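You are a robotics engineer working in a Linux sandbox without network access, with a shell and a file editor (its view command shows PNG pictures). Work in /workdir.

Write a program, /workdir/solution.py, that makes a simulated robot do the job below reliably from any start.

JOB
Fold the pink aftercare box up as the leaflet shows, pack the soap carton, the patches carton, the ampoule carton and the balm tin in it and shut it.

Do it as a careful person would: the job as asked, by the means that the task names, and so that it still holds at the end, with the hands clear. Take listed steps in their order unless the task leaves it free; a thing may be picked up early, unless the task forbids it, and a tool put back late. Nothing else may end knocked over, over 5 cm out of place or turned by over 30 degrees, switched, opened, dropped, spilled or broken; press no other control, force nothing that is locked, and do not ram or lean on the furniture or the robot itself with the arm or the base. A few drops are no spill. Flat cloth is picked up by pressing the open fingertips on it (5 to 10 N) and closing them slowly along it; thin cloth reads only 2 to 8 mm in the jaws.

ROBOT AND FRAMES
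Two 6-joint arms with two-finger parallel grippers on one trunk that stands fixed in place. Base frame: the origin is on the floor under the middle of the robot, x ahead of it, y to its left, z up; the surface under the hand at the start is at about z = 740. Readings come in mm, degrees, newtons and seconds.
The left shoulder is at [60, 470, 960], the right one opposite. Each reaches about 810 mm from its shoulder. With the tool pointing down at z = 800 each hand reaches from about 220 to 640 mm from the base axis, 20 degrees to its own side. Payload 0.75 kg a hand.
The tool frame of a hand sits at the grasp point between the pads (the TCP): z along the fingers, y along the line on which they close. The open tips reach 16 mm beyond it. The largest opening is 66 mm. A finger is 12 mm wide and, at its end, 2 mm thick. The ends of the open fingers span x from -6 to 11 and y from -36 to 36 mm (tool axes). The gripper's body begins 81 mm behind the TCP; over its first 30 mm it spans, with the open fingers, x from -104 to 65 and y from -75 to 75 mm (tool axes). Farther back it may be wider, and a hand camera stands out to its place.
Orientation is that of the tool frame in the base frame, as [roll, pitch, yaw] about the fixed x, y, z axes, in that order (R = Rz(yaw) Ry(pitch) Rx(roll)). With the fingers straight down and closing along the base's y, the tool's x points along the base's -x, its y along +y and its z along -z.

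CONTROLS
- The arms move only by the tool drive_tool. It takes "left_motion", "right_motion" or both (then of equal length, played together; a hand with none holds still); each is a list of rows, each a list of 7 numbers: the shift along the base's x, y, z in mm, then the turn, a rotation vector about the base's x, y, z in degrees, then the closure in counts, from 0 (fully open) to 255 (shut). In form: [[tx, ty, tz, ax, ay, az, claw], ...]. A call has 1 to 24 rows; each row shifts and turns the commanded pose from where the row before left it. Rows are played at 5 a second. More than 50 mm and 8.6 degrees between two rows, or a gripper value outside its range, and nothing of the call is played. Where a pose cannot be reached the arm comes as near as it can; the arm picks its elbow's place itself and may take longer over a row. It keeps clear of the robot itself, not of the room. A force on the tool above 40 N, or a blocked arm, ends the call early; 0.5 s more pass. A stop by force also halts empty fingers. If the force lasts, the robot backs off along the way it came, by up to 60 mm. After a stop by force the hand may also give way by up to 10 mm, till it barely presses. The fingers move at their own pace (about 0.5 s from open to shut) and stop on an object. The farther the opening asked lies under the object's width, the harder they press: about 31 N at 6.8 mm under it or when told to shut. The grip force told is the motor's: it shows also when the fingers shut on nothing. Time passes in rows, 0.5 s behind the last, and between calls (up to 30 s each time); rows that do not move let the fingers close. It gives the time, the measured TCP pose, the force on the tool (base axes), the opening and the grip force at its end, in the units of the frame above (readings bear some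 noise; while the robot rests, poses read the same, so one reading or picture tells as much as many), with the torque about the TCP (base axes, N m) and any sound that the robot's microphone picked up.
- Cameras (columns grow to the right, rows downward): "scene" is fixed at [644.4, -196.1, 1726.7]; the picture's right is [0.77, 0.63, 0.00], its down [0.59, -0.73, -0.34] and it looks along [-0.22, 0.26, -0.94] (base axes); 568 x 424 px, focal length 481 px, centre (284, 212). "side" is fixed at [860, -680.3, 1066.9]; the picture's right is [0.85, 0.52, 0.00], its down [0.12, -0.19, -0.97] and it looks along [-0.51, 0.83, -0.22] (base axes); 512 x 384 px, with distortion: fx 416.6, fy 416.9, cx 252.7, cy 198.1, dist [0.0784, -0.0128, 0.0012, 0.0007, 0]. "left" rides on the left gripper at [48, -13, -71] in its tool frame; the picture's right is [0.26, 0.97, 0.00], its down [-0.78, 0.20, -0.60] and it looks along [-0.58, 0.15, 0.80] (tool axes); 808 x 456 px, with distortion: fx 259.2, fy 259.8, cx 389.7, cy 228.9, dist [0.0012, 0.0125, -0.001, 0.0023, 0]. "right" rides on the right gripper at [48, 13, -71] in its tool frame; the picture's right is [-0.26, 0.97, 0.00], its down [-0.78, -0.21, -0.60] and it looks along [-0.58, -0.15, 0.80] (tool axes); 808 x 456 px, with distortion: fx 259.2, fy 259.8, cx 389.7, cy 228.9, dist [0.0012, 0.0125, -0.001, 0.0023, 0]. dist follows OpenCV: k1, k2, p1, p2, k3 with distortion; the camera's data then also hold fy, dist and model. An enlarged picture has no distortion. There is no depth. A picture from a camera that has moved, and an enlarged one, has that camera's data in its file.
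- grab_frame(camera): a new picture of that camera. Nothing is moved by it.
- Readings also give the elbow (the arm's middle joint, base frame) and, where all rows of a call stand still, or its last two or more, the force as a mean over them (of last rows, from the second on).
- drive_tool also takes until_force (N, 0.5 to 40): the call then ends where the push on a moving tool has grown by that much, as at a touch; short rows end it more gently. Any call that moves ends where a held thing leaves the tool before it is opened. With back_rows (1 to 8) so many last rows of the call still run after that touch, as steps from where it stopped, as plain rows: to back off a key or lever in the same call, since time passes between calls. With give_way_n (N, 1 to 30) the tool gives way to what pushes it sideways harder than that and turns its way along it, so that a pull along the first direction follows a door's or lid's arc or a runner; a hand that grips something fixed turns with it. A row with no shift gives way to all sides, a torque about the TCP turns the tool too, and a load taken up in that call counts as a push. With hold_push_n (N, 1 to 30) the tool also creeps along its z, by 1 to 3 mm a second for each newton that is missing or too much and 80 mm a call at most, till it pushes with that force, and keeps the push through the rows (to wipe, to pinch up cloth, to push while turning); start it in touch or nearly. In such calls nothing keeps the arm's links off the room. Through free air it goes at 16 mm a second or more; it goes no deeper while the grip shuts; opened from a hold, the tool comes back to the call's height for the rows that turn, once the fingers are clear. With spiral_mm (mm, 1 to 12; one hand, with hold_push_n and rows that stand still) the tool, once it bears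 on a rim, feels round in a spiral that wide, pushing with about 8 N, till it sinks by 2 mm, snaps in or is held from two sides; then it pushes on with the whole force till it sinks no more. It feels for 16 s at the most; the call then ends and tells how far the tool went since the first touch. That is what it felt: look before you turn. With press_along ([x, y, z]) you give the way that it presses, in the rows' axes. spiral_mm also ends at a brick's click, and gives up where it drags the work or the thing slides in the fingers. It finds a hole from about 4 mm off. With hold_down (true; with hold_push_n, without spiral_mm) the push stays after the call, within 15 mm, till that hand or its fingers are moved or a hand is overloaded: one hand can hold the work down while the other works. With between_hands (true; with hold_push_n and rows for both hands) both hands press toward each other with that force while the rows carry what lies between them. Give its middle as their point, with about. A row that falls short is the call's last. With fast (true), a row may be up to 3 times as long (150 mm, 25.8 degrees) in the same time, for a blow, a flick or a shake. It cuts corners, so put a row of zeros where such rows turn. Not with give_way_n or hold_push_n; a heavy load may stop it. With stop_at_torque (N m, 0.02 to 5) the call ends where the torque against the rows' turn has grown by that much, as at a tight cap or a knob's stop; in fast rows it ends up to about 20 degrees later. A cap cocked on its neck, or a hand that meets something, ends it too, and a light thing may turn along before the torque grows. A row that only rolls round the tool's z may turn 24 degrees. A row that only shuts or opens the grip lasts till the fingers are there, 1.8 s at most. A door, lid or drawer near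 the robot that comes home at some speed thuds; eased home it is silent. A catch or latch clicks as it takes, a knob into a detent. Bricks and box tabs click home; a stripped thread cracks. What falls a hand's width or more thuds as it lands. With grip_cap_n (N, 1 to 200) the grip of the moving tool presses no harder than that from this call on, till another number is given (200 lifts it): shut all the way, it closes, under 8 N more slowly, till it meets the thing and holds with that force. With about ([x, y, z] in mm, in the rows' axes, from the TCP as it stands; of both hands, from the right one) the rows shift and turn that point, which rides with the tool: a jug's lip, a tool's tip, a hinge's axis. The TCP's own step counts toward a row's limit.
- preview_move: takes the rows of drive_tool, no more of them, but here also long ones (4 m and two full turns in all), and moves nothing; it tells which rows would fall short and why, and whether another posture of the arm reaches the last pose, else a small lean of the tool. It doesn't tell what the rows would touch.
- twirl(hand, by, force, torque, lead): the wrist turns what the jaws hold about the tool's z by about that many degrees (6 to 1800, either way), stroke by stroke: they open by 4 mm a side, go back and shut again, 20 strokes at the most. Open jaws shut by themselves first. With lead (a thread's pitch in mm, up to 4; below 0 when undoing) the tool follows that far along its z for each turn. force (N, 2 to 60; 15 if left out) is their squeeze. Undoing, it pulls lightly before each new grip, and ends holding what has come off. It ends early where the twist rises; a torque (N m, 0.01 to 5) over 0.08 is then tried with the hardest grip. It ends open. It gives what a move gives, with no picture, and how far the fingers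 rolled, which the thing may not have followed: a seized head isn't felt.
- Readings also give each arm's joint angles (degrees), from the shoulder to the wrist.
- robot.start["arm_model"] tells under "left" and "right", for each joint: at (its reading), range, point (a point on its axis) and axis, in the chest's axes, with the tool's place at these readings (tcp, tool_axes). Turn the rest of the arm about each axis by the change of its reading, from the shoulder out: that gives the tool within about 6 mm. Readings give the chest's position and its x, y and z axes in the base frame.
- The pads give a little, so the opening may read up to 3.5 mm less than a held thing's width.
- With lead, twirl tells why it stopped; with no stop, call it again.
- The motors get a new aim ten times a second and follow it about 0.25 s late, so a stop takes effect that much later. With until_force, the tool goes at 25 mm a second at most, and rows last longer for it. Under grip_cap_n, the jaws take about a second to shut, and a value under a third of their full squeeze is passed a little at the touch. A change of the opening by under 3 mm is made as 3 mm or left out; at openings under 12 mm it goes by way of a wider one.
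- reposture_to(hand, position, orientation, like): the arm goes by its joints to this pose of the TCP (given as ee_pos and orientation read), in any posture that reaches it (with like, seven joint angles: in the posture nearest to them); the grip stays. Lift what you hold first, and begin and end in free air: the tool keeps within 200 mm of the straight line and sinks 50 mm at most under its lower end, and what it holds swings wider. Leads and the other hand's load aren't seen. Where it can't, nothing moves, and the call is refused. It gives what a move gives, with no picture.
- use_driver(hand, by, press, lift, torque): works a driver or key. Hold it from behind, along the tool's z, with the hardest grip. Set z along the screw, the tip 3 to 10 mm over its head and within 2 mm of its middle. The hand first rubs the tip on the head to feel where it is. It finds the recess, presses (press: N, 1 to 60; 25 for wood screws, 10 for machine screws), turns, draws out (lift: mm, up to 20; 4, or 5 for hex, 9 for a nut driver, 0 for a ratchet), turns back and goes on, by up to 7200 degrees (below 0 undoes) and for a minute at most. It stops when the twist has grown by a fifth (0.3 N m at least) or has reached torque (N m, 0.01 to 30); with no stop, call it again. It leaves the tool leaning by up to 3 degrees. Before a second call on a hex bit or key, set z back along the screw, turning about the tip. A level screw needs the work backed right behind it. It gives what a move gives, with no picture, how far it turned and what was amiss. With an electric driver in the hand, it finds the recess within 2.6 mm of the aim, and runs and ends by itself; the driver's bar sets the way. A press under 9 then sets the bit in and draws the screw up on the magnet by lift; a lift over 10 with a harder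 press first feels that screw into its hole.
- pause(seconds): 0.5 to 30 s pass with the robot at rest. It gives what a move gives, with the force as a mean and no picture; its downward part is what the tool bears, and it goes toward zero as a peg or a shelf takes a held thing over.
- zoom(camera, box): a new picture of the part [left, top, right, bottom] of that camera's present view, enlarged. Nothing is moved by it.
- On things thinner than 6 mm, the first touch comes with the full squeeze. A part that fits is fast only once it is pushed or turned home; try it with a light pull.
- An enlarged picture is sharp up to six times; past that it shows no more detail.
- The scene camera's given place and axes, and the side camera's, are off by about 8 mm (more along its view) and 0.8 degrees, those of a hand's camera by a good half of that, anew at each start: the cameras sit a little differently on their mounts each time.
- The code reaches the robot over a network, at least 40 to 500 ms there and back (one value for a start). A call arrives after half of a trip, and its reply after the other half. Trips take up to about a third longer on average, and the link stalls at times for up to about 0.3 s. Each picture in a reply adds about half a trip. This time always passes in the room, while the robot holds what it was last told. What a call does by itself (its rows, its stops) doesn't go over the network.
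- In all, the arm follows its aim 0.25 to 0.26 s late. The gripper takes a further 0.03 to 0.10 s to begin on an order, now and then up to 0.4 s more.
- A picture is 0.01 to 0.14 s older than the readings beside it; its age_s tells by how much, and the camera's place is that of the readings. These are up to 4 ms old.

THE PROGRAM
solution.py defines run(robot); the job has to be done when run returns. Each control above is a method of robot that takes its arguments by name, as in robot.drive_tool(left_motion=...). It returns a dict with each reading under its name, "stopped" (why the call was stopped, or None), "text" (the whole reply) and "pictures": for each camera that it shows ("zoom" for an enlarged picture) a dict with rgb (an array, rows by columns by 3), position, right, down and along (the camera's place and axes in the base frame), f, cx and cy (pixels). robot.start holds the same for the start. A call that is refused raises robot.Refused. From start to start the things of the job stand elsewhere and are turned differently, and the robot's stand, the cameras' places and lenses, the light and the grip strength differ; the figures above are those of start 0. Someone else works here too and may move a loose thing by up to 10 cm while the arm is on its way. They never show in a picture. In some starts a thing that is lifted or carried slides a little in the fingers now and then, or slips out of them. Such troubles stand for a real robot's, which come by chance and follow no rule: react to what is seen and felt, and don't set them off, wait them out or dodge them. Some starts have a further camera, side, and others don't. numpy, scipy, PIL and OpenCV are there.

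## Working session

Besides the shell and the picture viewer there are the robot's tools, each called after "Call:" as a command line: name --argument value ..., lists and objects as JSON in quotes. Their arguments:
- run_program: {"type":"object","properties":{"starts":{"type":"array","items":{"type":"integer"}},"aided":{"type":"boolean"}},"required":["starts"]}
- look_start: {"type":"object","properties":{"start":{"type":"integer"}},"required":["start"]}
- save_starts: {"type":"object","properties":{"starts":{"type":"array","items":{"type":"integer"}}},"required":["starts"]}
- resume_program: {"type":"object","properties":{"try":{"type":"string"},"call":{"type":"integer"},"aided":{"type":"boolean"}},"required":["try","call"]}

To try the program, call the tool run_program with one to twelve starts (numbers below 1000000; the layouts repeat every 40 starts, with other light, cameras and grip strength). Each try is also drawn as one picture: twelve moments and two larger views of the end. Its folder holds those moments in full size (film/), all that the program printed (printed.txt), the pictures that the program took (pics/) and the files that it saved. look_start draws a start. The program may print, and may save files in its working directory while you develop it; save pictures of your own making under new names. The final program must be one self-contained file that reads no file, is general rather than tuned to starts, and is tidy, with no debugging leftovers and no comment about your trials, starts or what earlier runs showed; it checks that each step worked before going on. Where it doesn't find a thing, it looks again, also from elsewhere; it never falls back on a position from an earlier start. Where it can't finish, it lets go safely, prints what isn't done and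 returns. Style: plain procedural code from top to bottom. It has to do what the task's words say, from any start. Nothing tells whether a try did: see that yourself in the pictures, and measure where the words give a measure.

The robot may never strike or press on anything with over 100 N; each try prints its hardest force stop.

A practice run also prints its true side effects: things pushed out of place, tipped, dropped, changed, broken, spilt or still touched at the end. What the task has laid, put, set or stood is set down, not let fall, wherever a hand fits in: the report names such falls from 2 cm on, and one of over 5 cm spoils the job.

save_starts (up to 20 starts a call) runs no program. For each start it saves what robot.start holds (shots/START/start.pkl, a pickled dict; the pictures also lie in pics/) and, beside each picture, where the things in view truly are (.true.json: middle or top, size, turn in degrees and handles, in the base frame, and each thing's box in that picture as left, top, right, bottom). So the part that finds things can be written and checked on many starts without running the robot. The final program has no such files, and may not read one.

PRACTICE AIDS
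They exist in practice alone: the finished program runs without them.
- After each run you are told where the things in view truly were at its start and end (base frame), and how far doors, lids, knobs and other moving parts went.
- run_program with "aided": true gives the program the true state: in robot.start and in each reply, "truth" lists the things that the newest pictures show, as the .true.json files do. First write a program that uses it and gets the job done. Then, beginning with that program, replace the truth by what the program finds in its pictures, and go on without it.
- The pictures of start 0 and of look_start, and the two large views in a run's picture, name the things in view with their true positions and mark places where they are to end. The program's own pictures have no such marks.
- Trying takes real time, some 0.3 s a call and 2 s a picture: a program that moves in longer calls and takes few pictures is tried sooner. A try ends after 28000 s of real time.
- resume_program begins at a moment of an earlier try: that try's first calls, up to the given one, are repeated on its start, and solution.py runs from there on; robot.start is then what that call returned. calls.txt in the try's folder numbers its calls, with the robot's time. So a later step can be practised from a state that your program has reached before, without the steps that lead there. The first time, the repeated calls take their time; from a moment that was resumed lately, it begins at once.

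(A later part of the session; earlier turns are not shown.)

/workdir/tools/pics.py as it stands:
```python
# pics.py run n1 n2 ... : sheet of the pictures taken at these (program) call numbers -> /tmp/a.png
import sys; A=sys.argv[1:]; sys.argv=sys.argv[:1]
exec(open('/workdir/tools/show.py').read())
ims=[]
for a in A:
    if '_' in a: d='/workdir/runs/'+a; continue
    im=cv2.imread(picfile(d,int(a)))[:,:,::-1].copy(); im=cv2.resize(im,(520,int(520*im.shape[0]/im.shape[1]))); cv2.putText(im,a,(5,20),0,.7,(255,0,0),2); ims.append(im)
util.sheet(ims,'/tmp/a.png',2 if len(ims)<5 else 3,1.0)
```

```bash
cd /workdir
cat > tools/step.sh <<'EOF'
#!/bin/bash
# step.sh run K [regex] : log lines of step K for all starts of that run (run may be 069 or 069_start10)
for d in /workdir/runs/$1*; do echo "== $(basename $d)"; awk -v k="$2" '/^STEP/{p=($2==k)} p' $d/log.txt | grep -E "${3:-.}" | sed -E 's/\.0([],])/\1/g; s/, /,/g; s/ (lfe90|rfe90|ls89|rs89)//g' | cut -c1-${W:-170}; done
EOF
chmod +x tools/step.sh; grep -h ^STEP runs/069_start14/log.txt; tools/step.sh 069 4 'shut_on|catch_edge [0-9]+ inner|~ bend|PRINT'; tools/step.sh 069 5 '~|PRINT|heard|FAILED|roll_front'
```

```text
STEP 0 find the blank call 2 t 3
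STEP 1 fold the left side up call 44 t 75
STEP 2 fold the right side up call 155 t 294
STEP 3 fold the front ears in call 232 t 442
STEP 4 crease the inner wall call 286 t 554
STEP 5 roll the front wall in call 364 t 690
STEP 6 fold the back ears in call 500 t 982
STEP 7 crease the wings call 534 t 1054
STEP 8 crease the flap call 683 t 1339
STEP 9 fold the back wall up call 722 t 1413
STEP 10 find the items call 783 t 1551
STEP 11 pack the soap carton call 809 t 1589
STEP 12 pack the patches carton call 832 t 1626
== 069_start10
   shut_on_edge 248 inner wall 2 -> 51.0 
   catch_edge 251 inner wall 2 -> False 
   shut_on_edge 259 inner wall 2 -> 48.6 
   catch_edge 264 inner wall 2 -> True 
   ~ bend_panel 276 iw71 wt3 rfe79 lfe76 rs78 ls77 rbe-5 [376,102,-33,0]
   ~ bend_panel 288 iw91 wt10 rfe79 lfe76 rs78 ls77 rbe-5 [380,109,-33,0]
== 069_start14
   shut_on_edge 316 inner wall 2 -> 49.6 
   catch_edge 321 inner wall 2 -> False 
   shut_on_edge 329 inner wall 2 -> 49.1 
   catch_edge 334 inner wall 2 -> True 
   ~ bend_panel 345 iw71 wt3 rfe77 lfe78 rs79 ls75 rbe-5 [376,110,-34,0]
   ~ bend_panel 356 iw92 wt11 rfe76 lfe78 rs79 ls75 rbe-5 [381,116,-34,0]
== 069_start15
   shut_on_edge 301 inner wall 2 -> 53.7 
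   catch_edge 304 inner wall 2 -> False 
   shut_on_edge 312 inner wall 2 -> 49.0 
   catch_edge 317 inner wall 2 -> True 
   ~ bend_panel 328 iw90 wt11 rfe79 lfe78 rs79 ls74 rbe-8 [372,108,-31,0]
== 069_start16
   shut_on_edge 279 inner wall 2 -> 51.9 
   catch_edge 282 inner wall 2 -> False 
   shut_on_edge 290 inner wall 2 -> 49.6 
   catch_edge 293 inner wall 2 -> False 
   shut_on_edge 301 inner wall 2 -> 48.4 
   catch_edge 306 inner wall 2 -> True 
   ~ bend_panel 318 iw68 wt2 rfe79 lfe76 rs78 ls76 [367,103,-33,0]
   ~ bend_panel 330 iw95 wt7 rfe78 lfe76 rs78 ls76 [370,106,-33,0]
== 069_start18
   shut_on_edge 271 inner wall 2 -> 53.2 
   catch_edge 276 inner wall 2 -> False 
   shut_on_edge 284 inner wall 2 -> 51.3 
   catch_edge 289 inner wall 2 -> True 
   ~ bend_panel 301 iw71 wt3 rfe79 lfe72 rs80 ls74 rbe-11 [366,104,-35,0]
   ~ bend_panel 331 iw90 wt11 rfe79 lfe72 rs80 ls74 rbe-11 [361,94,-31,0]
== 069_start19
   shut_on_edge 251 inner wall 2 -> 50.2 
   catch_edge 254 inner wall 2 -> False 
   shut_on_edge 262 inner wall 2 -> 48.2 
   catch_edge 267 inner wall 2 -> True 
   ~ bend_panel 277 iw92 wt8 rfe78 lfe77 rs80 ls77 rbe-7 [365,100,-32,0]
== 069_start10
   ~ lift_front 322 iw52 wt2 fw51 rfe79 ls76 lfe77 rs78 [381,93,-30,0]
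   roll_front 343 ->  
   ~ press_tabs_home 353 fw90 iw118 wt61 ls88 rs88 rbe-5 [389,92,-31,9]
   ~ press_tabs_home 359 fw90 iw118 wt61 ls88 rs88 rbe-5 [390,93,-31,9]
   ~ press_tabs_home 365 fw90 iw119 wt61 ls88 rs88 rbe-5 [389,95,-31,10]
   ~ press_tabs_home 368 iw101 fw89 wt47 lfe89 ls86 rs87 bw2 rbe-5 [389,94,-32,9]
   roll_front 420 ->  
  TEXT 428 ['heard: click,click']
   ~ press_tabs_home 430 fw90 iw100 wt81 rbe-5 [377,91,-33,4]
   ~ press_tabs_home 433 wt90 iw91 fw90 rbe-5 [375,93,-32,2]
== 069_start14
   ~ lift_front 390 iw52 fw49 bw4 rfe79 ls75 lfe78 rs81 [383,101,-32,4]
   roll_front 409 ->  
   ~ press_tabs_home 418 iw120 fw90 wt60 ls88 rs88 rbe-5 [385,104,-32,0]
   ~ press_tabs_home 424 iw119 fw90 wt60 ls88 rs88 rbe-5 [383,104,-32,1]
   ~ press_tabs_home 430 iw120 fw90 wt60 ls88 rs88 rbe-5 [381,105,-32,2]
   ~ press_tabs_home 433 rfe89 ls86 lfe89 iw100 fw88 wt45 rs86 rbe-5 [349,113,-30,1]
 look 438 fold_front r FAILED wide 70/0.70/1.6 [384,104,-31] err [31,-17,-2] nudge 0.0 ls=85(82) rs=84(84) lfe=85(82) rfe=85(83) fw=75(52) wt=75(34) iw=90(71)
   roll_front 481 ->  
  TEXT 489 ['heard: click,click']
   ~ press_tabs_home 491 iw100 wt80 fw90 rs90 rbe-5 [365,90,-32,0]
   ~ press_tabs_home 494 wt88 iw93 fw90 rs90 rbe-5 [365,90,-32,0]
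== 069_start15
   ~ lift_front 347 iw52 wt3 fw49 bw4 rfe82 ls74 lfe78 rs84 [375,107,-30,4]
   roll_front 368 ->  
   ~ press_tabs_home 378 iw118 fw90 wt62 ls88 rs88 rbe-8 [377,106,-31,2]
  TEXT 382 ['heard: click,click']
   ~ press_tabs_home 384 iw98 fw90 wt82 rbe-8 [376,107,-31,1]
   ~ press_tabs_home 387 wt92 iw88 fw90 ls90 rs90 rbe-8 [375,112,-28,0]
== 069_start16
   ~ lift_front 349 iw52 bw2 rfe78 fw51 ls76 lfe76 rs78 [374,106,-33,2]
   roll_front 370 ->  
  TEXT 377 ['heard: click,click']
   ~ press_tabs_home 379 fw90 iw98 wt82 [379,101,-33,3]
   ~ press_tabs_home 382 iw90 fw90 wt91 [378,101,-33,1]
== 069_start18
   ~ lift_front 350 iw52 wt2 fw54 rfe80 ls72 lfe75 rs80 [366,96,-29,0]
   roll_front 374 ->  
   ~ press_tabs_home 383 iw119 fw90 wt60 ls88 rs88 rbe-11 [363,98,-31,1]
   ~ press_tabs_home 389 iw119 fw90 wt60 ls88 rs88 rbe-11 [362,98,-31,1]
   ~ press_tabs_home 395 iw119 fw90 wt60 ls88 rs88 rbe-11 [363,99,-32,0]
   ~ press_tabs_home 398 iw95 wt41 fw88 lfe89 rfe89 ls85 rs88 rbe-11 [371,98,-43,0]
   roll_front 467 ->  
   ~ press_tabs_home 477 iw119 fw90 wt60 ls88 rs88 rbe-10 [365,96,-37,1]
   ~ press_tabs_home 483 iw119 fw90 wt60 ls88 rs88 rbe-10 [365,96,-38,0]
   ~ press_tabs_home 489 iw119 fw90 wt60 ls88 rs88 rbe-10 [364,96,-39,0]
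   ~ press_tabs_home 492 iw89 wt42 fw84 lfe89 rfe89 ls88 rs88 rbe-10 [368,96,-44,0]
   roll_front 519 ->  
   ~ press_tabs_home 528 iw119 fw90 wt61 ls88 rs88 rbe-10 [377,96,-38,0]
   ~ press_tabs_home 534 iw119 fw90 wt61 ls88 rs88 rbe-10 [377,96,-39,0]
   ~ press_tabs_home 540 iw119 fw90 wt61 ls88 rs88 rbe-10 [377,96,-39,0]
   ~ press_tabs_home 543 iw99 fw88 wt44 rfe89 lfe89 rs88 ls87 rbe-10 [380,87,-55,0]
   roll_front 640 ->  
   ~ press_tabs_home 649 iw119 fw90 wt60 ls88 rs88 rbe-10 [366,99,-35,1]
   ~ press_tabs_home 655 iw119 fw90 wt60 ls88 rs88 rbe-10 [367,99,-35,0]
   ~ press_tabs_home 661 iw119 fw90 wt61 ls88 rs88 rbe-10 [367,99,-36,0]
   ~ press_tabs_home 664 iw94 wt44 fw86 rfe89 lfe89 ls88 rs88 rbe-10 [363,95,-36,0]
PRINT 669 Could not roll the front wall in: the front wall does not hold
   roll_front 700 ->  
  TEXT 708 ['heard: click,click']
   ~ press_tabs_home 710 iw100 fw90 wt81 rbe-10 [373,94,-36,0]
   ~ press_tabs_home 713 wt91 iw89 fw90 rbe-10 [373,98,-34,0]
== 069_start19
   ~ lift_front 296 iw52 fw55 rfe80 ls76 lfe78 rs79 [372,99,-31,0]
   roll_front 321 ->  
   ~ press_tabs_home 331 fw90 iw119 wt61 ls88 rs88 rbe-7 [378,105,-32,13]
   ~ press_tabs_home 337 fw90 iw119 wt60 ls88 rs88 rbe-7 [380,106,-34,15]
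   ~ press_tabs_home 343 fw90 iw119 wt60 ls88 rs88 rbe-7 [379,108,-33,17]
   ~ press_tabs_home 346 fw89 iw105 wt48 ls87 rs87 bw2 rbe-7 [380,103,-37,19]
   roll_front 372 ->  
   ~ press_tabs_home 381 iw117 fw90 wt62 ls88 rs88 rbe-7 [376,100,-32,0]
   ~ press_tabs_home 387 iw117 fw90 wt63 ls88 rs88 rbe-7 [375,100,-32,0]
   ~ press_tabs_home 393 iw116 fw90 wt64 ls88 rs88 rbe-7 [375,100,-32,0]
   ~ press_tabs_home 396 iw107 fw90 wt69 ls88 rs88 rbe-7 [375,101,-32,0]
   roll_front 424 ->  
   ~ press_tabs_home 433 iw105 fw90 wt75 rbe-7 [370,99,-32,0]
  TEXT 437 ['heard: click,click']
   ~ press_tabs_home 439 iw100 fw90 wt80 rbe-7 [369,99,-32,0]
   ~ press_tabs_home 442 iw98 fw90 wt82 rbe-7 [369,100,-32,0]
```

```bash
cd /workdir && cat > tools/tr.sh <<'EOF'
#!/bin/bash
# tr.sh run from to [regex]
awk -v a=$2 -v b=$3 '$1>=a && $1<=b' /workdir/runs/$1/trace.txt | grep -E "${4:-.}" | sed -E 's/\.0([],])/\1/g; s/, /,/g; s/  / /g' | cut -c1-${W:-200}
EOF
chmod +x tools/tr.sh; tools/tr.sh 069_start10 342 353; echo; tools/tr.sh 069_start18 373 383; echo; tools/tr.sh 069_start19 320 331; echo;  tools/tr.sh 069_start19 372 393; python tools/pics.py 069_start10 353 069_start18 383 069_start19 331 387
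```

```text
342 bear_down r [12.4,-67.8,8.4] off [-2.6,-5.6,-13.7] F [-1,7,0] w 14.8/15 g 2.7
343 roll_front r [11.4,-66.1,13.6] off [-3.6,-2.8,-1.4] F [-0,-1,-7] w 9.1/9 g 8.4
344 unpin l [-40.2,51.9,13.3] off [5.5,-3.5,8.7] F [-0,-0,-4] w 0.0/0 g 23.9
345 rise l [-40.2,53,103.7] off [5.5,-2.4,8.7] F [-1,-0,-3] w 0.0/0 g 24.4
346 rise l [-41.2,52,102.7] off [4.5,-3.4,7.6] F [5,-1,-1] w 0.0/0 g 24.2 r [17.2,-61.2,21.3] off [2.1,1.7,6.3] F [-0,1,-4] w 9.2/9 g 8.9
347 press_tabs_home l [-75.1,-62.1,67] off [-3.1,0.4,-1] F [0,-0,2] w 0.0/0 g 24.4
348 press_tabs_home l [-74.1,-65.5,57.1] off [-2.2,-2.9,3] F [-4,1,17] w 0.0/0 g 24.3
349 press_tabs_home r [19.6,-60.7,21.7] off [4.5,2.2,6.7] F [1,-2,-7] w 8.1/9 g 31.2
350 press_tabs_home l [-74.3,-66.5,56.7] off [-2.4,-3.9,2.6] F [-1,-1,29] w 0.0/0 g 24.4
351 press_tabs_home r [19.1,-59.9,23.5] off [4,2.9,8.5] F [1,-5,-5] w 9.0/9 g 6.9
352 press_tabs_home l [-74.8,-66.5,56.7] off [-2.8,-4,2.6] F [-3,-1,35] w 0.0/0 g 24.1 r [19.3,-60,23.7] off [4.2,2.8,8.7] F [0,-4,-4] w 9.0/9 g 6.7

373 bear_down r [18.2,-59.9,21.9] off [3.1,1.9,-0.1] F [0,12,0] w 17.1/15 g 9.9
374 roll_front r [17.6,-61.9,20.9] off [2.6,1,5.9] F [3,3,-0] w 14.1/9 g 8.0
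375 unpin l [-35.7,58.3,8.2] off [2.4,-1.3,3.6] F [-1,1,-4] w 0.0/0 g 22.1
376 rise l [-38.9,58.7,99.2] off [-0.9,-0.9,4.2] F [-0,-0,-4] w 0.0/0 g 22.0
377 press_tabs_home l [-74.2,-65.4,66.9] off [-2.2,-2.9,-1.1] F [1,0,3] w 0.0/0 g 21.7
378 press_tabs_home l [-73.8,-66.6,54.3] off [-1.9,-4,0.2] F [2,-2,10] w 0.0/0 g 22.2
379 press_tabs_home r [13.2,-63.5,19.7] off [-1.8,-0.6,4.7] F [0,6,1] w 8.0/9 g 28.0
380 press_tabs_home l [-74.1,-66.1,54.1] off [-2.1,-3.5,-0] F [3,-3,22] w 0.0/0 g 21.8
381 press_tabs_home r [13.2,-64,19.7] off [-1.8,-1.1,4.7] F [1,-6,1] w 8.7/9 g 6.3
382 press_tabs_home l [-74.2,-65.9,53.9] off [-2.2,-3.3,-0.2] F [2,-4,26] w 0.0/0 g 21.7 r [13.1,-64.6,19.6] off [-1.9,-1.6,4.6] F [-0,-6,0] w 8.7/9 g 6.2

320 bear_down r [15.4,-73,2.5] off [0.3,-10.4,-19.6] F [-0,6,2] w 14.6/15 g 1.5
321 roll_front r [22.5,-67.3,8.9] off [7.3,-4,-6.1] F [3,2,-8] w 10.0/9 g 9.0
322 unpin l [-34.9,57.8,13.6] off [7,1.7,9] F [-1,1,-3] w 0.0/0 g 21.0
323 rise l [-36.1,57.8,103.4] off [5.9,1.6,8.4] F [-0,1,-4] w 0.0/0 g 21.1
324 rise l [-36.1,56.8,102.9] off [5.8,0.6,7.9] F [4,1,0] w 0.0/0 g 21.1 r [15.9,-57.9,23] off [0.9,4.8,8] F [1,-0,-4] w 9.6/9 g 8.1
325 press_tabs_home l [-74.2,-62.9,67.3] off [-2.2,-0.5,-0.7] F [1,-0,4] w 0.0/0 g 21.8
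326 press_tabs_home l [-74.8,-64.3,55.5] off [-2.9,-1.8,1.5] F [-5,1,15] w 0.0/0 g 20.9
327 press_tabs_home r [16.5,-55.7,25.1] off [1.4,6.9,10] F [-0,10,-5] w 8.2/9 g 26.9
328 press_tabs_home l [-74.8,-64.6,55.2] off [-2.8,-2.1,1.1] F [1,-1,29] w 0.0/0 g 21.3
329 press_tabs_home r [16.3,-55.3,25.2] off [1.3,7.3,10.1] F [1,10,-6] w 8.8/9 g 7.3
330 press_tabs_home l [-74.8,-64.6,55.1] off [-2.8,-2.1,1.1] F [1,-1,29] w 0.0/0 g 21.3 r [16.3,-55.3,25.2] off [1.3,7.3,10.1] F [0,10,-4] w 8.8/9 g 7.0

372 roll_front r [14.7,-63.6,15.5] off [-0.4,-0.6,0.6] F [-1,4,1] w 8.4/9 g 18.8
373 unpin l [-24.7,52.7,14.6] off [8.4,-4,9.8] F [-0,-1,-4] w 0.0/0 g 0.1
374 rise l [-24.6,54.3,103.6] off [8.5,-2.5,8.4] F [0,1,-3] w 0.0/0 g 0.0
375 press_tabs_home l [-66.6,-65.4,74.7] off [5.1,-2.7,6.5] F [1,1,2] w 0.0/0 g 0.1
376 press_tabs_home l [-68,-65.9,61.1] off [3.6,-3.2,6.9] F [-2,1,13] w 0.0/0 g 0.1
377 press_tabs_home r [15.1,-63.9,15.5] off [-0,-0.8,0.5] F [0,3,-0] w 8.4/9 g 18.1
378 press_tabs_home l [-68.5,-65.6,60.6] off [3.2,-2.9,6.4] F [1,-1,27] w 0.0/0 g 0.0
379 press_tabs_home r [14.8,-63.9,15.4] off [-0.2,-0.9,0.5] F [-1,4,-1] w 8.4/9 g 18.0
380 press_tabs_home l [-68.7,-65.5,60.8] off [3.1,-2.8,6.6] F [-1,-1,27] w 0.0/0 g 0.0 r [14.6,-64,15.4] off [-0.4,-1,0.5] F [-1,4,-1] w 8.4/9 g 18.6
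382 press_tabs_home l [-66.5,-66.8,61.1] off [5.1,-4.1,6.9] F [3,-1,6] w 0.0/0 g 0.0
383 press_tabs_home r [14.4,-64,15.5] off [-0.6,-1,0.6] F [-1,3,2] w 8.4/9 g 19.0
384 press_tabs_home l [-67.4,-66.4,60.6] off [4.3,-3.7,6.4] F [5,-4,27] w 0.0/0 g 0.1
385 press_tabs_home r [13.8,-64,15.2] off [-1.2,-1,0.3] F [-1,4,-2] w 8.4/9 g 18.7
386 press_tabs_home l [-67.5,-66.3,60.5] off [4.2,-3.6,6.3] F [5,-3,27] w 0.0/0 g 0.1 r [13.8,-64,15.2] off [-1.2,-1,0.3] F [-0,4,-1] w 8.4/9 g 19.1
388 press_tabs_home l [-66.3,-67.2,61.1] off [5.2,-4.5,6.8] F [2,-1,8] w 0.0/0 g 0.1
389 press_tabs_home r [13.5,-64,15.2] off [-1.6,-1,0.3] F [-0,4,1] w 8.4/9 g 18.6
390 press_tabs_home l [-67.4,-66.9,60] off [4.3,-4.2,5.8] F [6,-3,28] w 0.0/0 g 0.0
391 press_tabs_home r [13.5,-63.8,15.1] off [-1.6,-0.7,0.2] F [-1,3,-1] w 8.4/9 g 18.9
392 press_tabs_home l [-67.4,-66.8,60] off [4.3,-4.1,5.8] F [6,-3,29] w 0.0/0 g 0.0 r [13.4,-63.8,15.1] off [-1.7,-0.8,0.2] F [-1,3,-2] w 8.4/9 g 18.9
```

View /tmp/a.png

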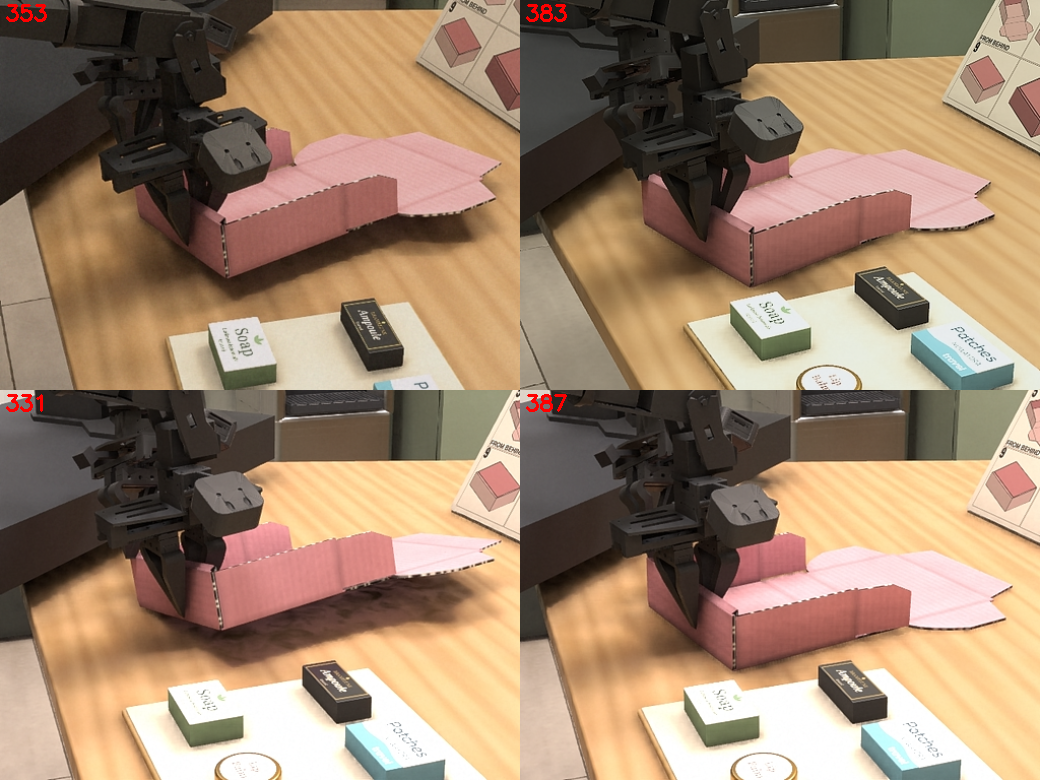

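```bash
cd /workdir && ls prog tools runs | tail -60 && wc prog/*.py && cat prog/a_geometry.py prog/c_motion.py
```

```text
057_start11
057_start17
057_start22
057_start3
057_start6
058_start127
058_start170
058_start213
058_start256
058_start299
058_start342
058_start41
058_start84
059_start12
059_start13
059_start4
059_start7
059_start8
059_start9
060_start12
061_start12
062_start12
063_start12
064_start12
065_start12
066_start12
067_start12
068_start12
069_start10
069_start14
069_start15
069_start16
069_start18
069_start19

tools:
body.py
build.py
clear.py
contact.py
dbg.py
dry.py
dry_extra.keep
dry_extra.py
ed.py
evali.py
evalv.py
fingerfit.py
forces.py
it.py
last.py
mk.py
pics.py
servo.py
show.py
showi.py
step.sh
tr.sh
util.py
vt.py
  270  1374  9996 prog/a_geometry.py
  206  1540 11089 prog/b_vision.py
  266  1494 12136 prog/c_motion.py
  200  1290  9410 prog/d_looking.py
  228  1490 10899 prog/e_flat.py
  224  1334  9479 prog/f_front.py
  130   622  4847 prog/g_back.py
  141  1177  8054 prog/h_items.py
  180   938  7242 prog/i_pack.py
   73   454  3503 prog/j_shut.py
   61   229  2175 prog/z_run.py
 1979 11942 88830 total
"""Folds the pink mailer box, packs the four items into it and shuts it.

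Lengths are in mm, forces in N, and angles in degrees unless they are joint angles (radians).
The box frame has its origin under the middle of the box's floor, x to the right, y toward the
lid and z up. The hand cameras are fitted to a model of the hinged card; that gives the box frame
as the looking arm sees it, and the angle of every crease.
"""
import re
from collections import namedtuple
from functools import partial
from itertools import islice

import cv2
import numpy as np
from scipy.ndimage import map_coordinates
from scipy.spatial.transform import Rotation

HANDS = ('left', 'right')
TABLE = 740.0
UP = np.array([0.0, 0.0, 1.0])

state = {}   # the robot, its newest readings and what is known of the box and the items
arms = {}    # for each hand: kinematics, calibration and where it was last sent


class Trouble(Exception):
    """A step did not work out."""


class Slip(Trouble):
    """A held item has slipped out of the fingers."""


# ---------------------------------------------------------------- geometry

def unit(v):
    v = np.asarray(v, float)
    return v / np.linalg.norm(v)


def sind(a):
    return np.sin(np.radians(a))


def cosd(a):
    return np.cos(np.radians(a))


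def rotation(vector):
    """The matrix of a rotation vector (radians)."""
    angle = np.sqrt(vector @ vector)
    if angle < 1e-12:
        return np.eye(3)
    x, y, z = vector / angle
    K = np.array([[0, -z, y], [z, 0, -x], [-y, x, 0]])
    return np.eye(3) + np.sin(angle) * K + (1 - np.cos(angle)) * K @ K


def rotation_vector(R):
    return Rotation.from_matrix(R).as_rotvec()


def turned(axis, degrees):
    return rotation(np.radians(degrees) * np.asarray(axis, float))


def orthonormal(columns):
    U, _, Vt = np.linalg.svd(np.array(columns, float).T)
    return U @ Vt


def tool_axes(z, x):
    """The tool's orientation with its fingers along z and its x axis as near to x as can be."""
    z = unit(z)
    x = unit(np.asarray(x, float) - z * np.dot(x, z))
    return np.array([x, np.cross(z, x), z]).T


def lean(toward_x, toward_y):
    """The direction of fingers that point down, and by these angles toward x and y."""
    return unit([np.tan(np.radians(toward_x)), np.tan(np.radians(toward_y)), -1])


def flat_frame(x, y, yaw):
    return turned(UP, yaw), np.array([x, y, TABLE])


def yaw_of(R):
    return np.degrees(np.arctan2(R[1, 0], R[0, 0]))


# ---------------------------------------------------------------- arm kinematics

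JOINTS = [0, 1, 3, 4, 5, 6]   # the readings hold one more joint, which never moves


def arm_model(start, hand):
    model = start['arm_model'][hand]
    chest = np.array([0, 0, 960.0])
    return dict(at=np.radians(model['at'])[JOINTS], range=np.radians(model['range'])[JOINTS],
                point=np.array(model['point'])[JOINTS] + chest,
                axis=np.array([unit(model['axis'][j]) for j in JOINTS]),
                tcp=np.array(model['tcp']) + chest, R=orthonormal(model['tool_axes']))


def chain(model, q):
    """The tool's place and orientation, the Jacobian and a point on each joint's axis."""
    R, t = np.eye(3), np.zeros(3)
    axes, points = np.empty((6, 3)), np.empty((6, 3))
    for j, (axis, point) in enumerate(zip(model['axis'], model['point'])):
        axes[j], points[j] = R @ axis, R @ point + t
        turn = rotation(axis * (q[j] - model['at'][j]))
        t = t + R @ (point - turn @ point)
        R = R @ turn
    p = R @ model['tcp'] + t
    return p, R @ model['R'], np.vstack([np.cross(axes, p - points).T, axes.T]), points


def solve_joints(model, p, R, q):
    """The joint angles near q that give this pose, and by how much they miss it."""
    q = np.array(q, float)
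    weight = np.array([1, 1, 1, 200, 200, 200.0])
    for _ in range(60):
        p_now, R_now, J, _ = chain(model, q)
        error = np.r_[p - p_now, rotation_vector(R @ R_now.T)] * weight
        if np.abs(error).max() < 0.01:
            break
        J = J * weight[:, None]
        step = np.linalg.solve(J.T @ J + 4 * np.eye(6), J.T @ error)
        q = np.clip(q + step * min(1, 0.4 / np.abs(step).max()), *model['range'].T)
    return q, np.linalg.norm(error)


def gravity_torque(model, q):
    """What the arm's own weight puts on each joint, in N m."""
    p, R, J, at = chain(model, q)
    masses = [(0.8, (at[1] + at[2]) / 2, 2), (0.45, (at[2] + at[3]) / 2, 3),
              (0.45, 0.7 * at[4] + 0.3 * at[3], 4), (0.15, at[5], 5),
              (0.75, p - 115 * R[:, 2] - 10 * R[:, 0], 6)]
    torque = np.zeros(6)
    for mass, centre, n in masses:
        arm = centre - at[:n]
        torque[:n] += 9.81e-3 * mass * (J[4, :n] * arm[:, 0] - J[3, :n] * arm[:, 1])
    return torque


# ---------------------------------------------------------------- the card

CARD = 2.5


def both_halves(half):
    return half + [(-x, y) for x, y in half[::-1]]


def mirrored(outline):
    return [(-x, y) for x, y in outline[::-1]]


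def ear_outline(sx, sy):
    points = [(88.9, 63.3), (134.2, 63.3), (134.2, 102.5), (124.3, 122.1), (88.9, 122.1)]
    return [(sx * x, sy * y) for x, y in points][::sx * sy]


SIDE = [(86.5, -63.3), (136.2, -63.3), (136.2, 63.3), (86.5, 63.3)]
WING = [(82.2, 124.3), (90, 126), (98.7, 131.8), (107, 141), (116.3, 155.6), (123.8, 171.1),
        (123.8, 217.2), (82.2, 234.2)]

# name: (parent, a point on the crease, the direction away from the crease, outline when flat)
PANELS = {
    'floor': (None, None, None, both_halves([(86.5, -66.5), (86.5, 66.5)])),
    'left side': ('floor', (-86.5, 0), (-1, 0), mirrored(SIDE)),
    'right side': ('floor', (86.5, 0), (1, 0), SIDE),
    'left front ear': ('left side', (0, -63.3), (0, -1), ear_outline(-1, -1)),
    'right front ear': ('right side', (0, -63.3), (0, -1), ear_outline(1, -1)),
    'left back ear': ('left side', (0, 63.3), (0, 1), ear_outline(-1, 1)),
    'right back ear': ('right side', (0, 63.3), (0, 1), ear_outline(1, 1)),
    'front wall': ('floor', (0, -66.5), (0, -1), both_halves([(87.3, -117.7), (87.3, -66.5)])),
    'wall top': ('front wall', (0, -117.7), (0, -1), both_halves([(83, -124.5), (83, -117.7)])),
    'inner wall': ('wall top', (0, -124.5), (0, -1), both_halves(
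        [(29.5, -173), (32.3, -176), (62.3, -176), (65, -173), (80, -173), (83, -124.5)])),
    'back wall': ('floor', (0, 66.5), (0, 1), both_halves([(85.8, 66.5), (85.8, 117.5)])),
    'lid': ('back wall', (0, 117.5), (0, 1), both_halves([(82.2, 117.5), (82.2, 240.7)])),
    'left wing': ('lid', (-82.2, 0), (-1, 0), mirrored(WING)),
    'right wing': ('lid', (82.2, 0), (1, 0), WING),
    'flap': ('lid', (0, 240.7), (0, 1), both_halves([(76.3, 240.7), (64.7, 283.7)])),
}
NAMES = list(PANELS)
CREASE_AXIS = {name: np.cross([*panel[2], 0], UP) for name, panel in PANELS.items() if panel[0]}


def ancestry(name):
    return [name] + ancestry(PANELS[name][0]) if name else []


# MOVES_WITH[i, j]: panel i moves when crease j is folded
MOVES_WITH = np.array([[other in ancestry(name) for other in NAMES] for name in NAMES])


def panel_frames(angles):
    """For each panel, the rotation and shift that take its flat points into the box frame."""
    R, t = np.empty((len(NAMES), 3, 3)), np.empty((len(NAMES), 3))
    R[0], t[0] = np.eye(3), UP * CARD / 2
    for i, name in enumerate(NAMES[1:], 1):
        parent, point = NAMES.index(PANELS[name][0]), np.array([*PANELS[name][1], 0])
        fold = turned(CREASE_AXIS[name], angles[name])
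        R[i], t[i] = R[parent] @ fold, t[parent] + R[parent] @ (point - fold @ point)
    return R, t


def blank_map():
    """A map of the flat blank at 4 pixels a mm that holds each panel's number, else -1."""
    numbers = np.full((2000, 1200), -1, np.int16)
    for i, panel in enumerate(PANELS.values()):
        corners = np.round((np.array(panel[3]) + (150, 200)) * 4).astype(np.int32)
        cv2.fillPoly(numbers, [corners], i)
    return numbers


BLANK_MAP = blank_map()


def panel_at(xy):
    column = np.clip((xy[..., 0] + 150) * 4 + 0.5, 0, 1199).astype(int)
    row = np.clip((xy[..., 1] + 200) * 4 + 0.5, 0, 1999).astype(int)
    return BLANK_MAP[row, column]


def outline_samples():
    """Points along all outlines: their panel, flat place, outward normal, and whether it is a cut."""
    panel, place, normal = [], [], []
    for i, (_, _, _, outline) in enumerate(PANELS.values()):
        for a, b in zip(np.array(outline, float), np.roll(outline, -1, axis=0)):
            length = np.linalg.norm(b - a)
            if length < 7.5:
                continue
            along = (b - a) / length
            for s in np.linspace(2.5, length - 2.5, int(length / 4) + 1):
                panel.append(i)
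                place.append([*(a + s * along), 0])
                normal.append([along[1], -along[0], 0])
    place, normal = np.array(place), np.array(normal)
    return np.array(panel), place, normal, panel_at(place + normal) < 0


def face_samples():
    """Points all over the faces: their panel and flat place."""
    place = np.array([(x, y, 0) for x in np.arange(-132, 133, 12.0) for y in np.arange(-170, 283, 12.0)])
    panel = panel_at(place)
    return panel[panel >= 0], place[panel >= 0]


EDGE_PANEL, EDGE_PLACE, EDGE_NORMAL, EDGE_CUT = outline_samples()
FACE_PANEL, FACE_PLACE = face_samples()


def placed(frames, panel, points):
    return np.einsum('nij,nj->ni', frames[0][panel], points) + frames[1][panel]


def first_hit(frames, eye, rays, panels=range(len(NAMES))):
    """The number of the panel that each ray from the eye meets first, else -1."""
    hit, depth = np.full(len(rays), -1), np.full(len(rays), np.inf)
    for i in panels:
        origin, way = (eye - frames[1][i]) @ frames[0][i], rays @ frames[0][i]
        s = (np.sign(origin[2]) * CARD / 2 - origin[2]) / (way[:, 2] + 1e-9)
        nearer = (s > 0) & (s < depth) & (panel_at(origin[:2] + s[:, None] * way[:, :2]) == i)
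        hit[nearer], depth[nearer] = i, s[nearer]
    return hit



# ---------------------------------------------------------------- moving

# p and R: the tool in the base frame; width: the gap between the tips; load: the force and torque
# that it is to exert; squeeze: how far under that width the jaws are told to shut
Pose = namedtuple('Pose', 'p R width load squeeze')

BASE = (np.eye(3), np.zeros(3))
OPEN = 66.0
SHUT = 66.0   # as a squeeze: all the way
TIP = np.array([4.0, 0.0, 16.0])   # the middle of the shut tips, in the tool's axes
SHOULDER = {'left': np.array([60, 470, 960.0]), 'right': np.array([60, -470, 960.0])}

# The joints are soft, so each command leads its aim by what the joint will fall short.
SAG = np.radians([0, 0.15, 0.1, 0.6, 0.55, 0])            # per N m of the arm's own weight
YIELD = np.radians([0.72, 0.22, 0.27, 1.5, 0.62, 5])      # per N m of load
FRICTION = np.radians([0.24, 0.8, 0.6, 0.2, 0.2, 0.42])   # against the way it moves

# The looks refine one estimate: each joint's lasting offset from its reading (degrees), a nudge
# on top of it that holds only near the present posture, and the box's x, y and yaw.
OFFSETS = {'left': slice(0, 6), 'right': slice(6, 12)}
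NUDGES = {'left': slice(12, 18), 'right': slice(18, 24)}
PLACE = slice(24, 27)
OFFSET_SPREAD = (1, 0.5, 0.5, 2, 1.5, 2)
NUDGE_SPREAD = (0.15, 0.2, 0.3, 0.25, 0.3, 0.3)


def note(reply):
    """Keeps the newest readings, counts the clicks that were heard, and notices when a held item is gone."""
    state['readings'] = reply
    state['clicks'] += sum(line.count('click') for line in reply['text'].splitlines() if line.startswith('heard'))
    name = arms['right']['holds']
    if name and reading('right', 'gripper_width') < 8:
        arms['right']['holds'] = None
        for hand in HANDS:
            arms[hand].update(sent=read_pose(hand), adrift=True)
            take_stock(hand)
        state['items'][name] = state['items'][name][0], np.array([*read_pose('right')[0][:2], TABLE])
        raise Slip(f'the {name} has slipped out of the fingers')


def reading(hand, name):
    return state['readings'][f'{hand}_{name}']


def read_pose(hand):
    R = Rotation.from_euler('xyz', reading(hand, 'orientation'), degrees=True).as_matrix()
    return np.array(reading(hand, 'ee_pos')), R


def read_joints(hand):
    q = np.radians(reading(hand, 'joint angles'))[JOINTS]
    return solve_joints(arms[hand]['model'], *read_pose(hand), q)[0]


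def joint_error(hand):
    """By how much the joints truly stand off their readings."""
    return np.radians(state['estimate'][OFFSETS[hand]] + state['estimate'][NUDGES[hand]])


def true_joints(hand):
    return read_joints(hand) + joint_error(hand)


def forget(part, spread):
    """Makes this part of the estimate as uncertain as the spread says."""
    covariance = state['covariance']
    covariance[part], covariance[:, part] = 0, 0
    covariance[part, part] = np.diag(np.square(spread))


def tip_offset(width, finger):
    """A fingertip in the tool's axes: finger is 1 or -1, along the tool's y, or 0 for the middle."""
    return TIP + (0, finger * width / 2, 0)


def pose(tip, z, x, width=0.0, finger=0, push=(0, 0, 0), squeeze=0.0, frame=None):
    """The pose that puts a fingertip at this place, fingers along z, and pushes there with that force.

    Places and directions are in the box frame, unless another is given.
    """
    R_frame, t_frame = frame or state['box']
    R, force = R_frame @ tool_axes(z, x), R_frame @ push
    offset = R @ tip_offset(width, finger)
    return Pose(t_frame + R_frame @ tip - offset, R, width, np.r_[force, np.cross(offset, force)] / 1000, squeeze)


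def reaching_pose(hand, tip, width=0.0, push=(0, 0, 0), least=0):
    """The pose that puts the tips at this point of the base frame, leaning as far as the reach demands."""
    outward = (tip - SHOULDER[hand]) * (1, 1, 0)
    tilt = max(least, np.degrees(np.arcsin(np.clip((np.linalg.norm(outward) - 560) / 221, 0, 0.7))))
    z = sind(tilt) * unit(outward) - cosd(tilt) * UP
    return pose(tip + UP * 5 * sind(tilt), z, -outward, width, push=push, frame=BASE)


def tip_now(hand, finger=0):
    """Where a fingertip is, in the box frame."""
    p, R = chain(arms[hand]['model'], true_joints(hand))[:2]
    tip = p + R @ tip_offset(reading(hand, 'gripper_width'), finger)
    return (tip - state['box'][1]) @ state['box'][0]


def commands_for(hand, path, speed, rows=None):
    """The poses and claw counts to command, five a second, so that the hand follows this path."""
    arm, commands = arms[hand], []
    for end in path:
        start = arm['aim']
        turn = rotation_vector(end.R @ start.R.T)
        seconds = max(np.linalg.norm(end.p - start.p) / speed, np.degrees(np.linalg.norm(turn)) / 35,
                      abs(end.width - start.width) / min(120, 0.7 * speed),
                      100 * np.linalg.norm(end.load[:3] - start.load[:3]))
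        count = rows or max(1, int(np.ceil(5 * seconds - 0.001)))
        for share in np.arange(1, count + 1) / count:
            q, miss = solve_joints(arm['model'], start.p + share * (end.p - start.p),
                                   rotation(share * turn) @ start.R, arm['q'])
            if miss > 1:
                raise Trouble(f'the {hand} hand cannot reach a pose')
            load = start.load + share * (end.load - start.load)
            loaded = q - joint_error(hand) + YIELD * (chain(arm['model'], q)[2].T @ load)
            arm['way'] = np.clip(arm['way'] + np.degrees(loaded - arm['loaded']) / 0.15, -1, 1)
            arm['q'], arm['loaded'] = q, loaded
            arm['command'] = loaded - SAG * gravity_torque(arm['model'], q) + FRICTION * arm['way']
            asked = 0 if arm['holds'] else start.width + share * (end.width - start.width) - end.squeeze
            commands.append((*chain(arm['model'], arm['command'])[:2], round(255 * np.clip(1 - asked / OPEN, 0, 1))))
        arm['aim'] = end
    return commands


def take_stock(hand):
    """Lets the next move begin where the hand has got to."""
    arm = arms[hand]
    arm['q'] = arm['loaded'] = true_joints(hand)
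    arm['aim'] = Pose(*chain(arm['model'], arm['q'])[:2], reading(hand, 'gripper_width'), np.zeros(6), 0)


def play(commands, **options):
    """Sends the commanded poses to the robot as rows of steps."""
    first, count = 0, max(len(poses) for poses in commands.values())
    while first < count:
        motions = {}
        for hand, poses in commands.items():
            p, R = arms[hand]['sent']
            rows = motions[f'{hand}_motion'] = []
            for i in range(first, min(count, first + 24)):
                p_next, R_next, claw = poses[min(i, len(poses) - 1)]
                step = np.r_[p_next - p, np.degrees(rotation_vector(R_next @ R.T))]
                step /= max(1, np.linalg.norm(step[:3]) / 49, np.linalg.norm(step[3:]) / 8.5)
                rows.append([*step.tolist(), int(claw)])
                p, R = p + step[:3], rotation(np.radians(step[3:])) @ R
            arms[hand].update(sent=(p, R), last=(p_next, R_next, claw))
        note(state['robot'].drive_tool(**motions, **options))
        stopped = state['readings']['stopped']
        if not stopped:
            first += 24
            continue
        # a stop makes the measured pose the commanded one, for both hands
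        for hand in HANDS:
            arms[hand].update(sent=read_pose(hand), adrift=True)
        if 'left the tool' not in stopped:
            raise Trouble(stopped)
        first += max(0, int(re.search(r'row (\d+)', stopped).group(1)) - 1)
        for hand in set(HANDS) - set(commands):
            play({hand: [arms[hand]['last']]})
        if arms['right']['holds']:
            wait(1)


def go(speed=120, cap=None, **paths):
    """Moves one hand or both through poses, at that many mm a second, with the grip capped."""
    options = {'grip_cap_n': cap} if cap else {}
    play({hand: commands_for(hand, path if isinstance(path, list) else [path], speed)
          for hand, path in paths.items()}, **options)


def off_aim(hand):
    return chain(arms[hand]['model'], true_joints(hand))[0] - arms[hand]['aim'].p


def bear_down(hand, path, speed, most=14):
    """Follows the path pose by pose, pushes the harder the more the hand has stayed behind, and waits for it."""
    extra = np.zeros(3)
    for target in path:
        for _ in range(12):
            go(speed, **{hand: [target._replace(load=target.load + np.r_[extra / 1000, 0, 0, 0])] * 3})
            off = off_aim(hand)
            extra = np.clip(extra - off * (0.15, 0.15, 0.4), (-4, -4, -most), (4, 4, 0))
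            if off[2] < 3.5:
                break
        else:
            raise Trouble(f'the {hand} hand meets resistance')


def wait(seconds):
    note(state['robot'].pause(seconds=seconds))


def set_command(hand, p, R):
    """Gives the arm an absolute pose, from which later rows count. For free air only."""
    angles = Rotation.from_matrix(R).as_euler('xyz', degrees=True)
    note(state['robot'].reposture_to(hand=hand, position=p.tolist(), orientation=angles.tolist(),
                                     like=reading(hand, 'joint angles')))
    arms[hand].update(sent=(p, R), adrift=False)


def resync(hand):
    """After a stop the robot counts its rows from a pose that is known only roughly."""
    if arms[hand]['adrift']:
        set_command(hand, *arms[hand]['sent'])


def posture(hand, target):
    """The joint angles for this pose with the forearm and the wrist rolled least, and their miss."""
    side = 1 if hand == 'left' else -1
    tries = [solve_joints(arms[hand]['model'], target.p, target.R, [0.7 * side, 0.5, 1.6, forearm, 1.0, wrist])
             for forearm in (0, -1.2, 1.2) for wrist in (-2, 0, 2)]
    return min(tries, key=lambda found: 100 * found[1] + np.abs(found[0]) @ (0, 0, 0, 1, 0, 0.3) + 5 * (found[0][4] < 0))


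def within_reach(hand, target):
    """Whether the arm gets there easily, with the hand clear of the robot's stand."""
    q, miss = posture(hand, target)
    return miss < 1 and q[1] < 1.13 and q[2] > 0.45 and 0.25 < q[4] < 2.1 and target.p[0] > 205


def travel(hand, target):
    """Goes through free air by the joints, which keeps clear of the wrist's singularity."""
    resync(hand)
    arm = arms[hand]
    start, (end, miss) = arm['q'], posture(hand, target)
    if miss > 1:
        raise Trouble(f'the {hand} hand cannot reach a pose')
    steps = int(np.abs(end - start).max() / 0.1) + 2
    state['estimate'][NUDGES[hand]] = 0
    forget(NUDGES[hand], NUDGE_SPREAD)
    go(200, **{hand: [Pose(*chain(arm['model'], q)[:2], target.width, np.zeros(6), target.squeeze)
                      for q in np.linspace(start, end, steps + 1)[1:]]})


def rise(hand, height):
    """Lifts the tips straight up to this height over the table, if they are lower."""
    aim = arms[hand]['aim']
    lowest = min((aim.p + aim.R @ tip_offset(aim.width, finger))[2] for finger in (1, -1))
    if lowest < TABLE + height:
        go(**{hand: aim._replace(p=aim.p + UP * (TABLE + height - lowest), load=np.zeros(6))})
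    resync(hand)


def park(hand):
    side = 1 if hand == 'left' else -1
    travel(hand, Pose(np.array([330, 280 * side, 1000.0]), tool_axes(-UP, (-1, 0, 0)), OPEN, np.zeros(6), 0))


def start_up(robot):
    state.update(robot=robot, readings=robot.start, clicks=0, estimate=np.zeros(27), covariance=np.zeros((27, 27)),
                 angles=dict.fromkeys(NAMES[1:], 0.0), guesses=(), items={}, vacated=[])
    arms.update({hand: dict(model=arm_model(robot.start, hand), way=np.zeros(6), holds=None) for hand in HANDS})
    for hand, arm in arms.items():
        side = 1 if hand == 'left' else -1
        forget(OFFSETS[hand], OFFSET_SPREAD)
        p, R = np.array([330, 280 * side, 1000.0]), tool_axes(-UP, (-1, 0, 0))
        set_command(hand, p, R)
        arm['q'] = arm['loaded'] = read_joints(hand)
        arm.update(aim=Pose(p, R, OPEN, np.zeros(6), 0), last=(p, R, 0))
        arm['mount'] = (orthonormal([(0.256 * side, 0.9667, 0), (-0.7757, 0.2053 * side, -0.5968),
                                     (-0.5769, 0.1527 * side, 0.8024)]), np.array([48, -12.4 * side, -71.0]))
```

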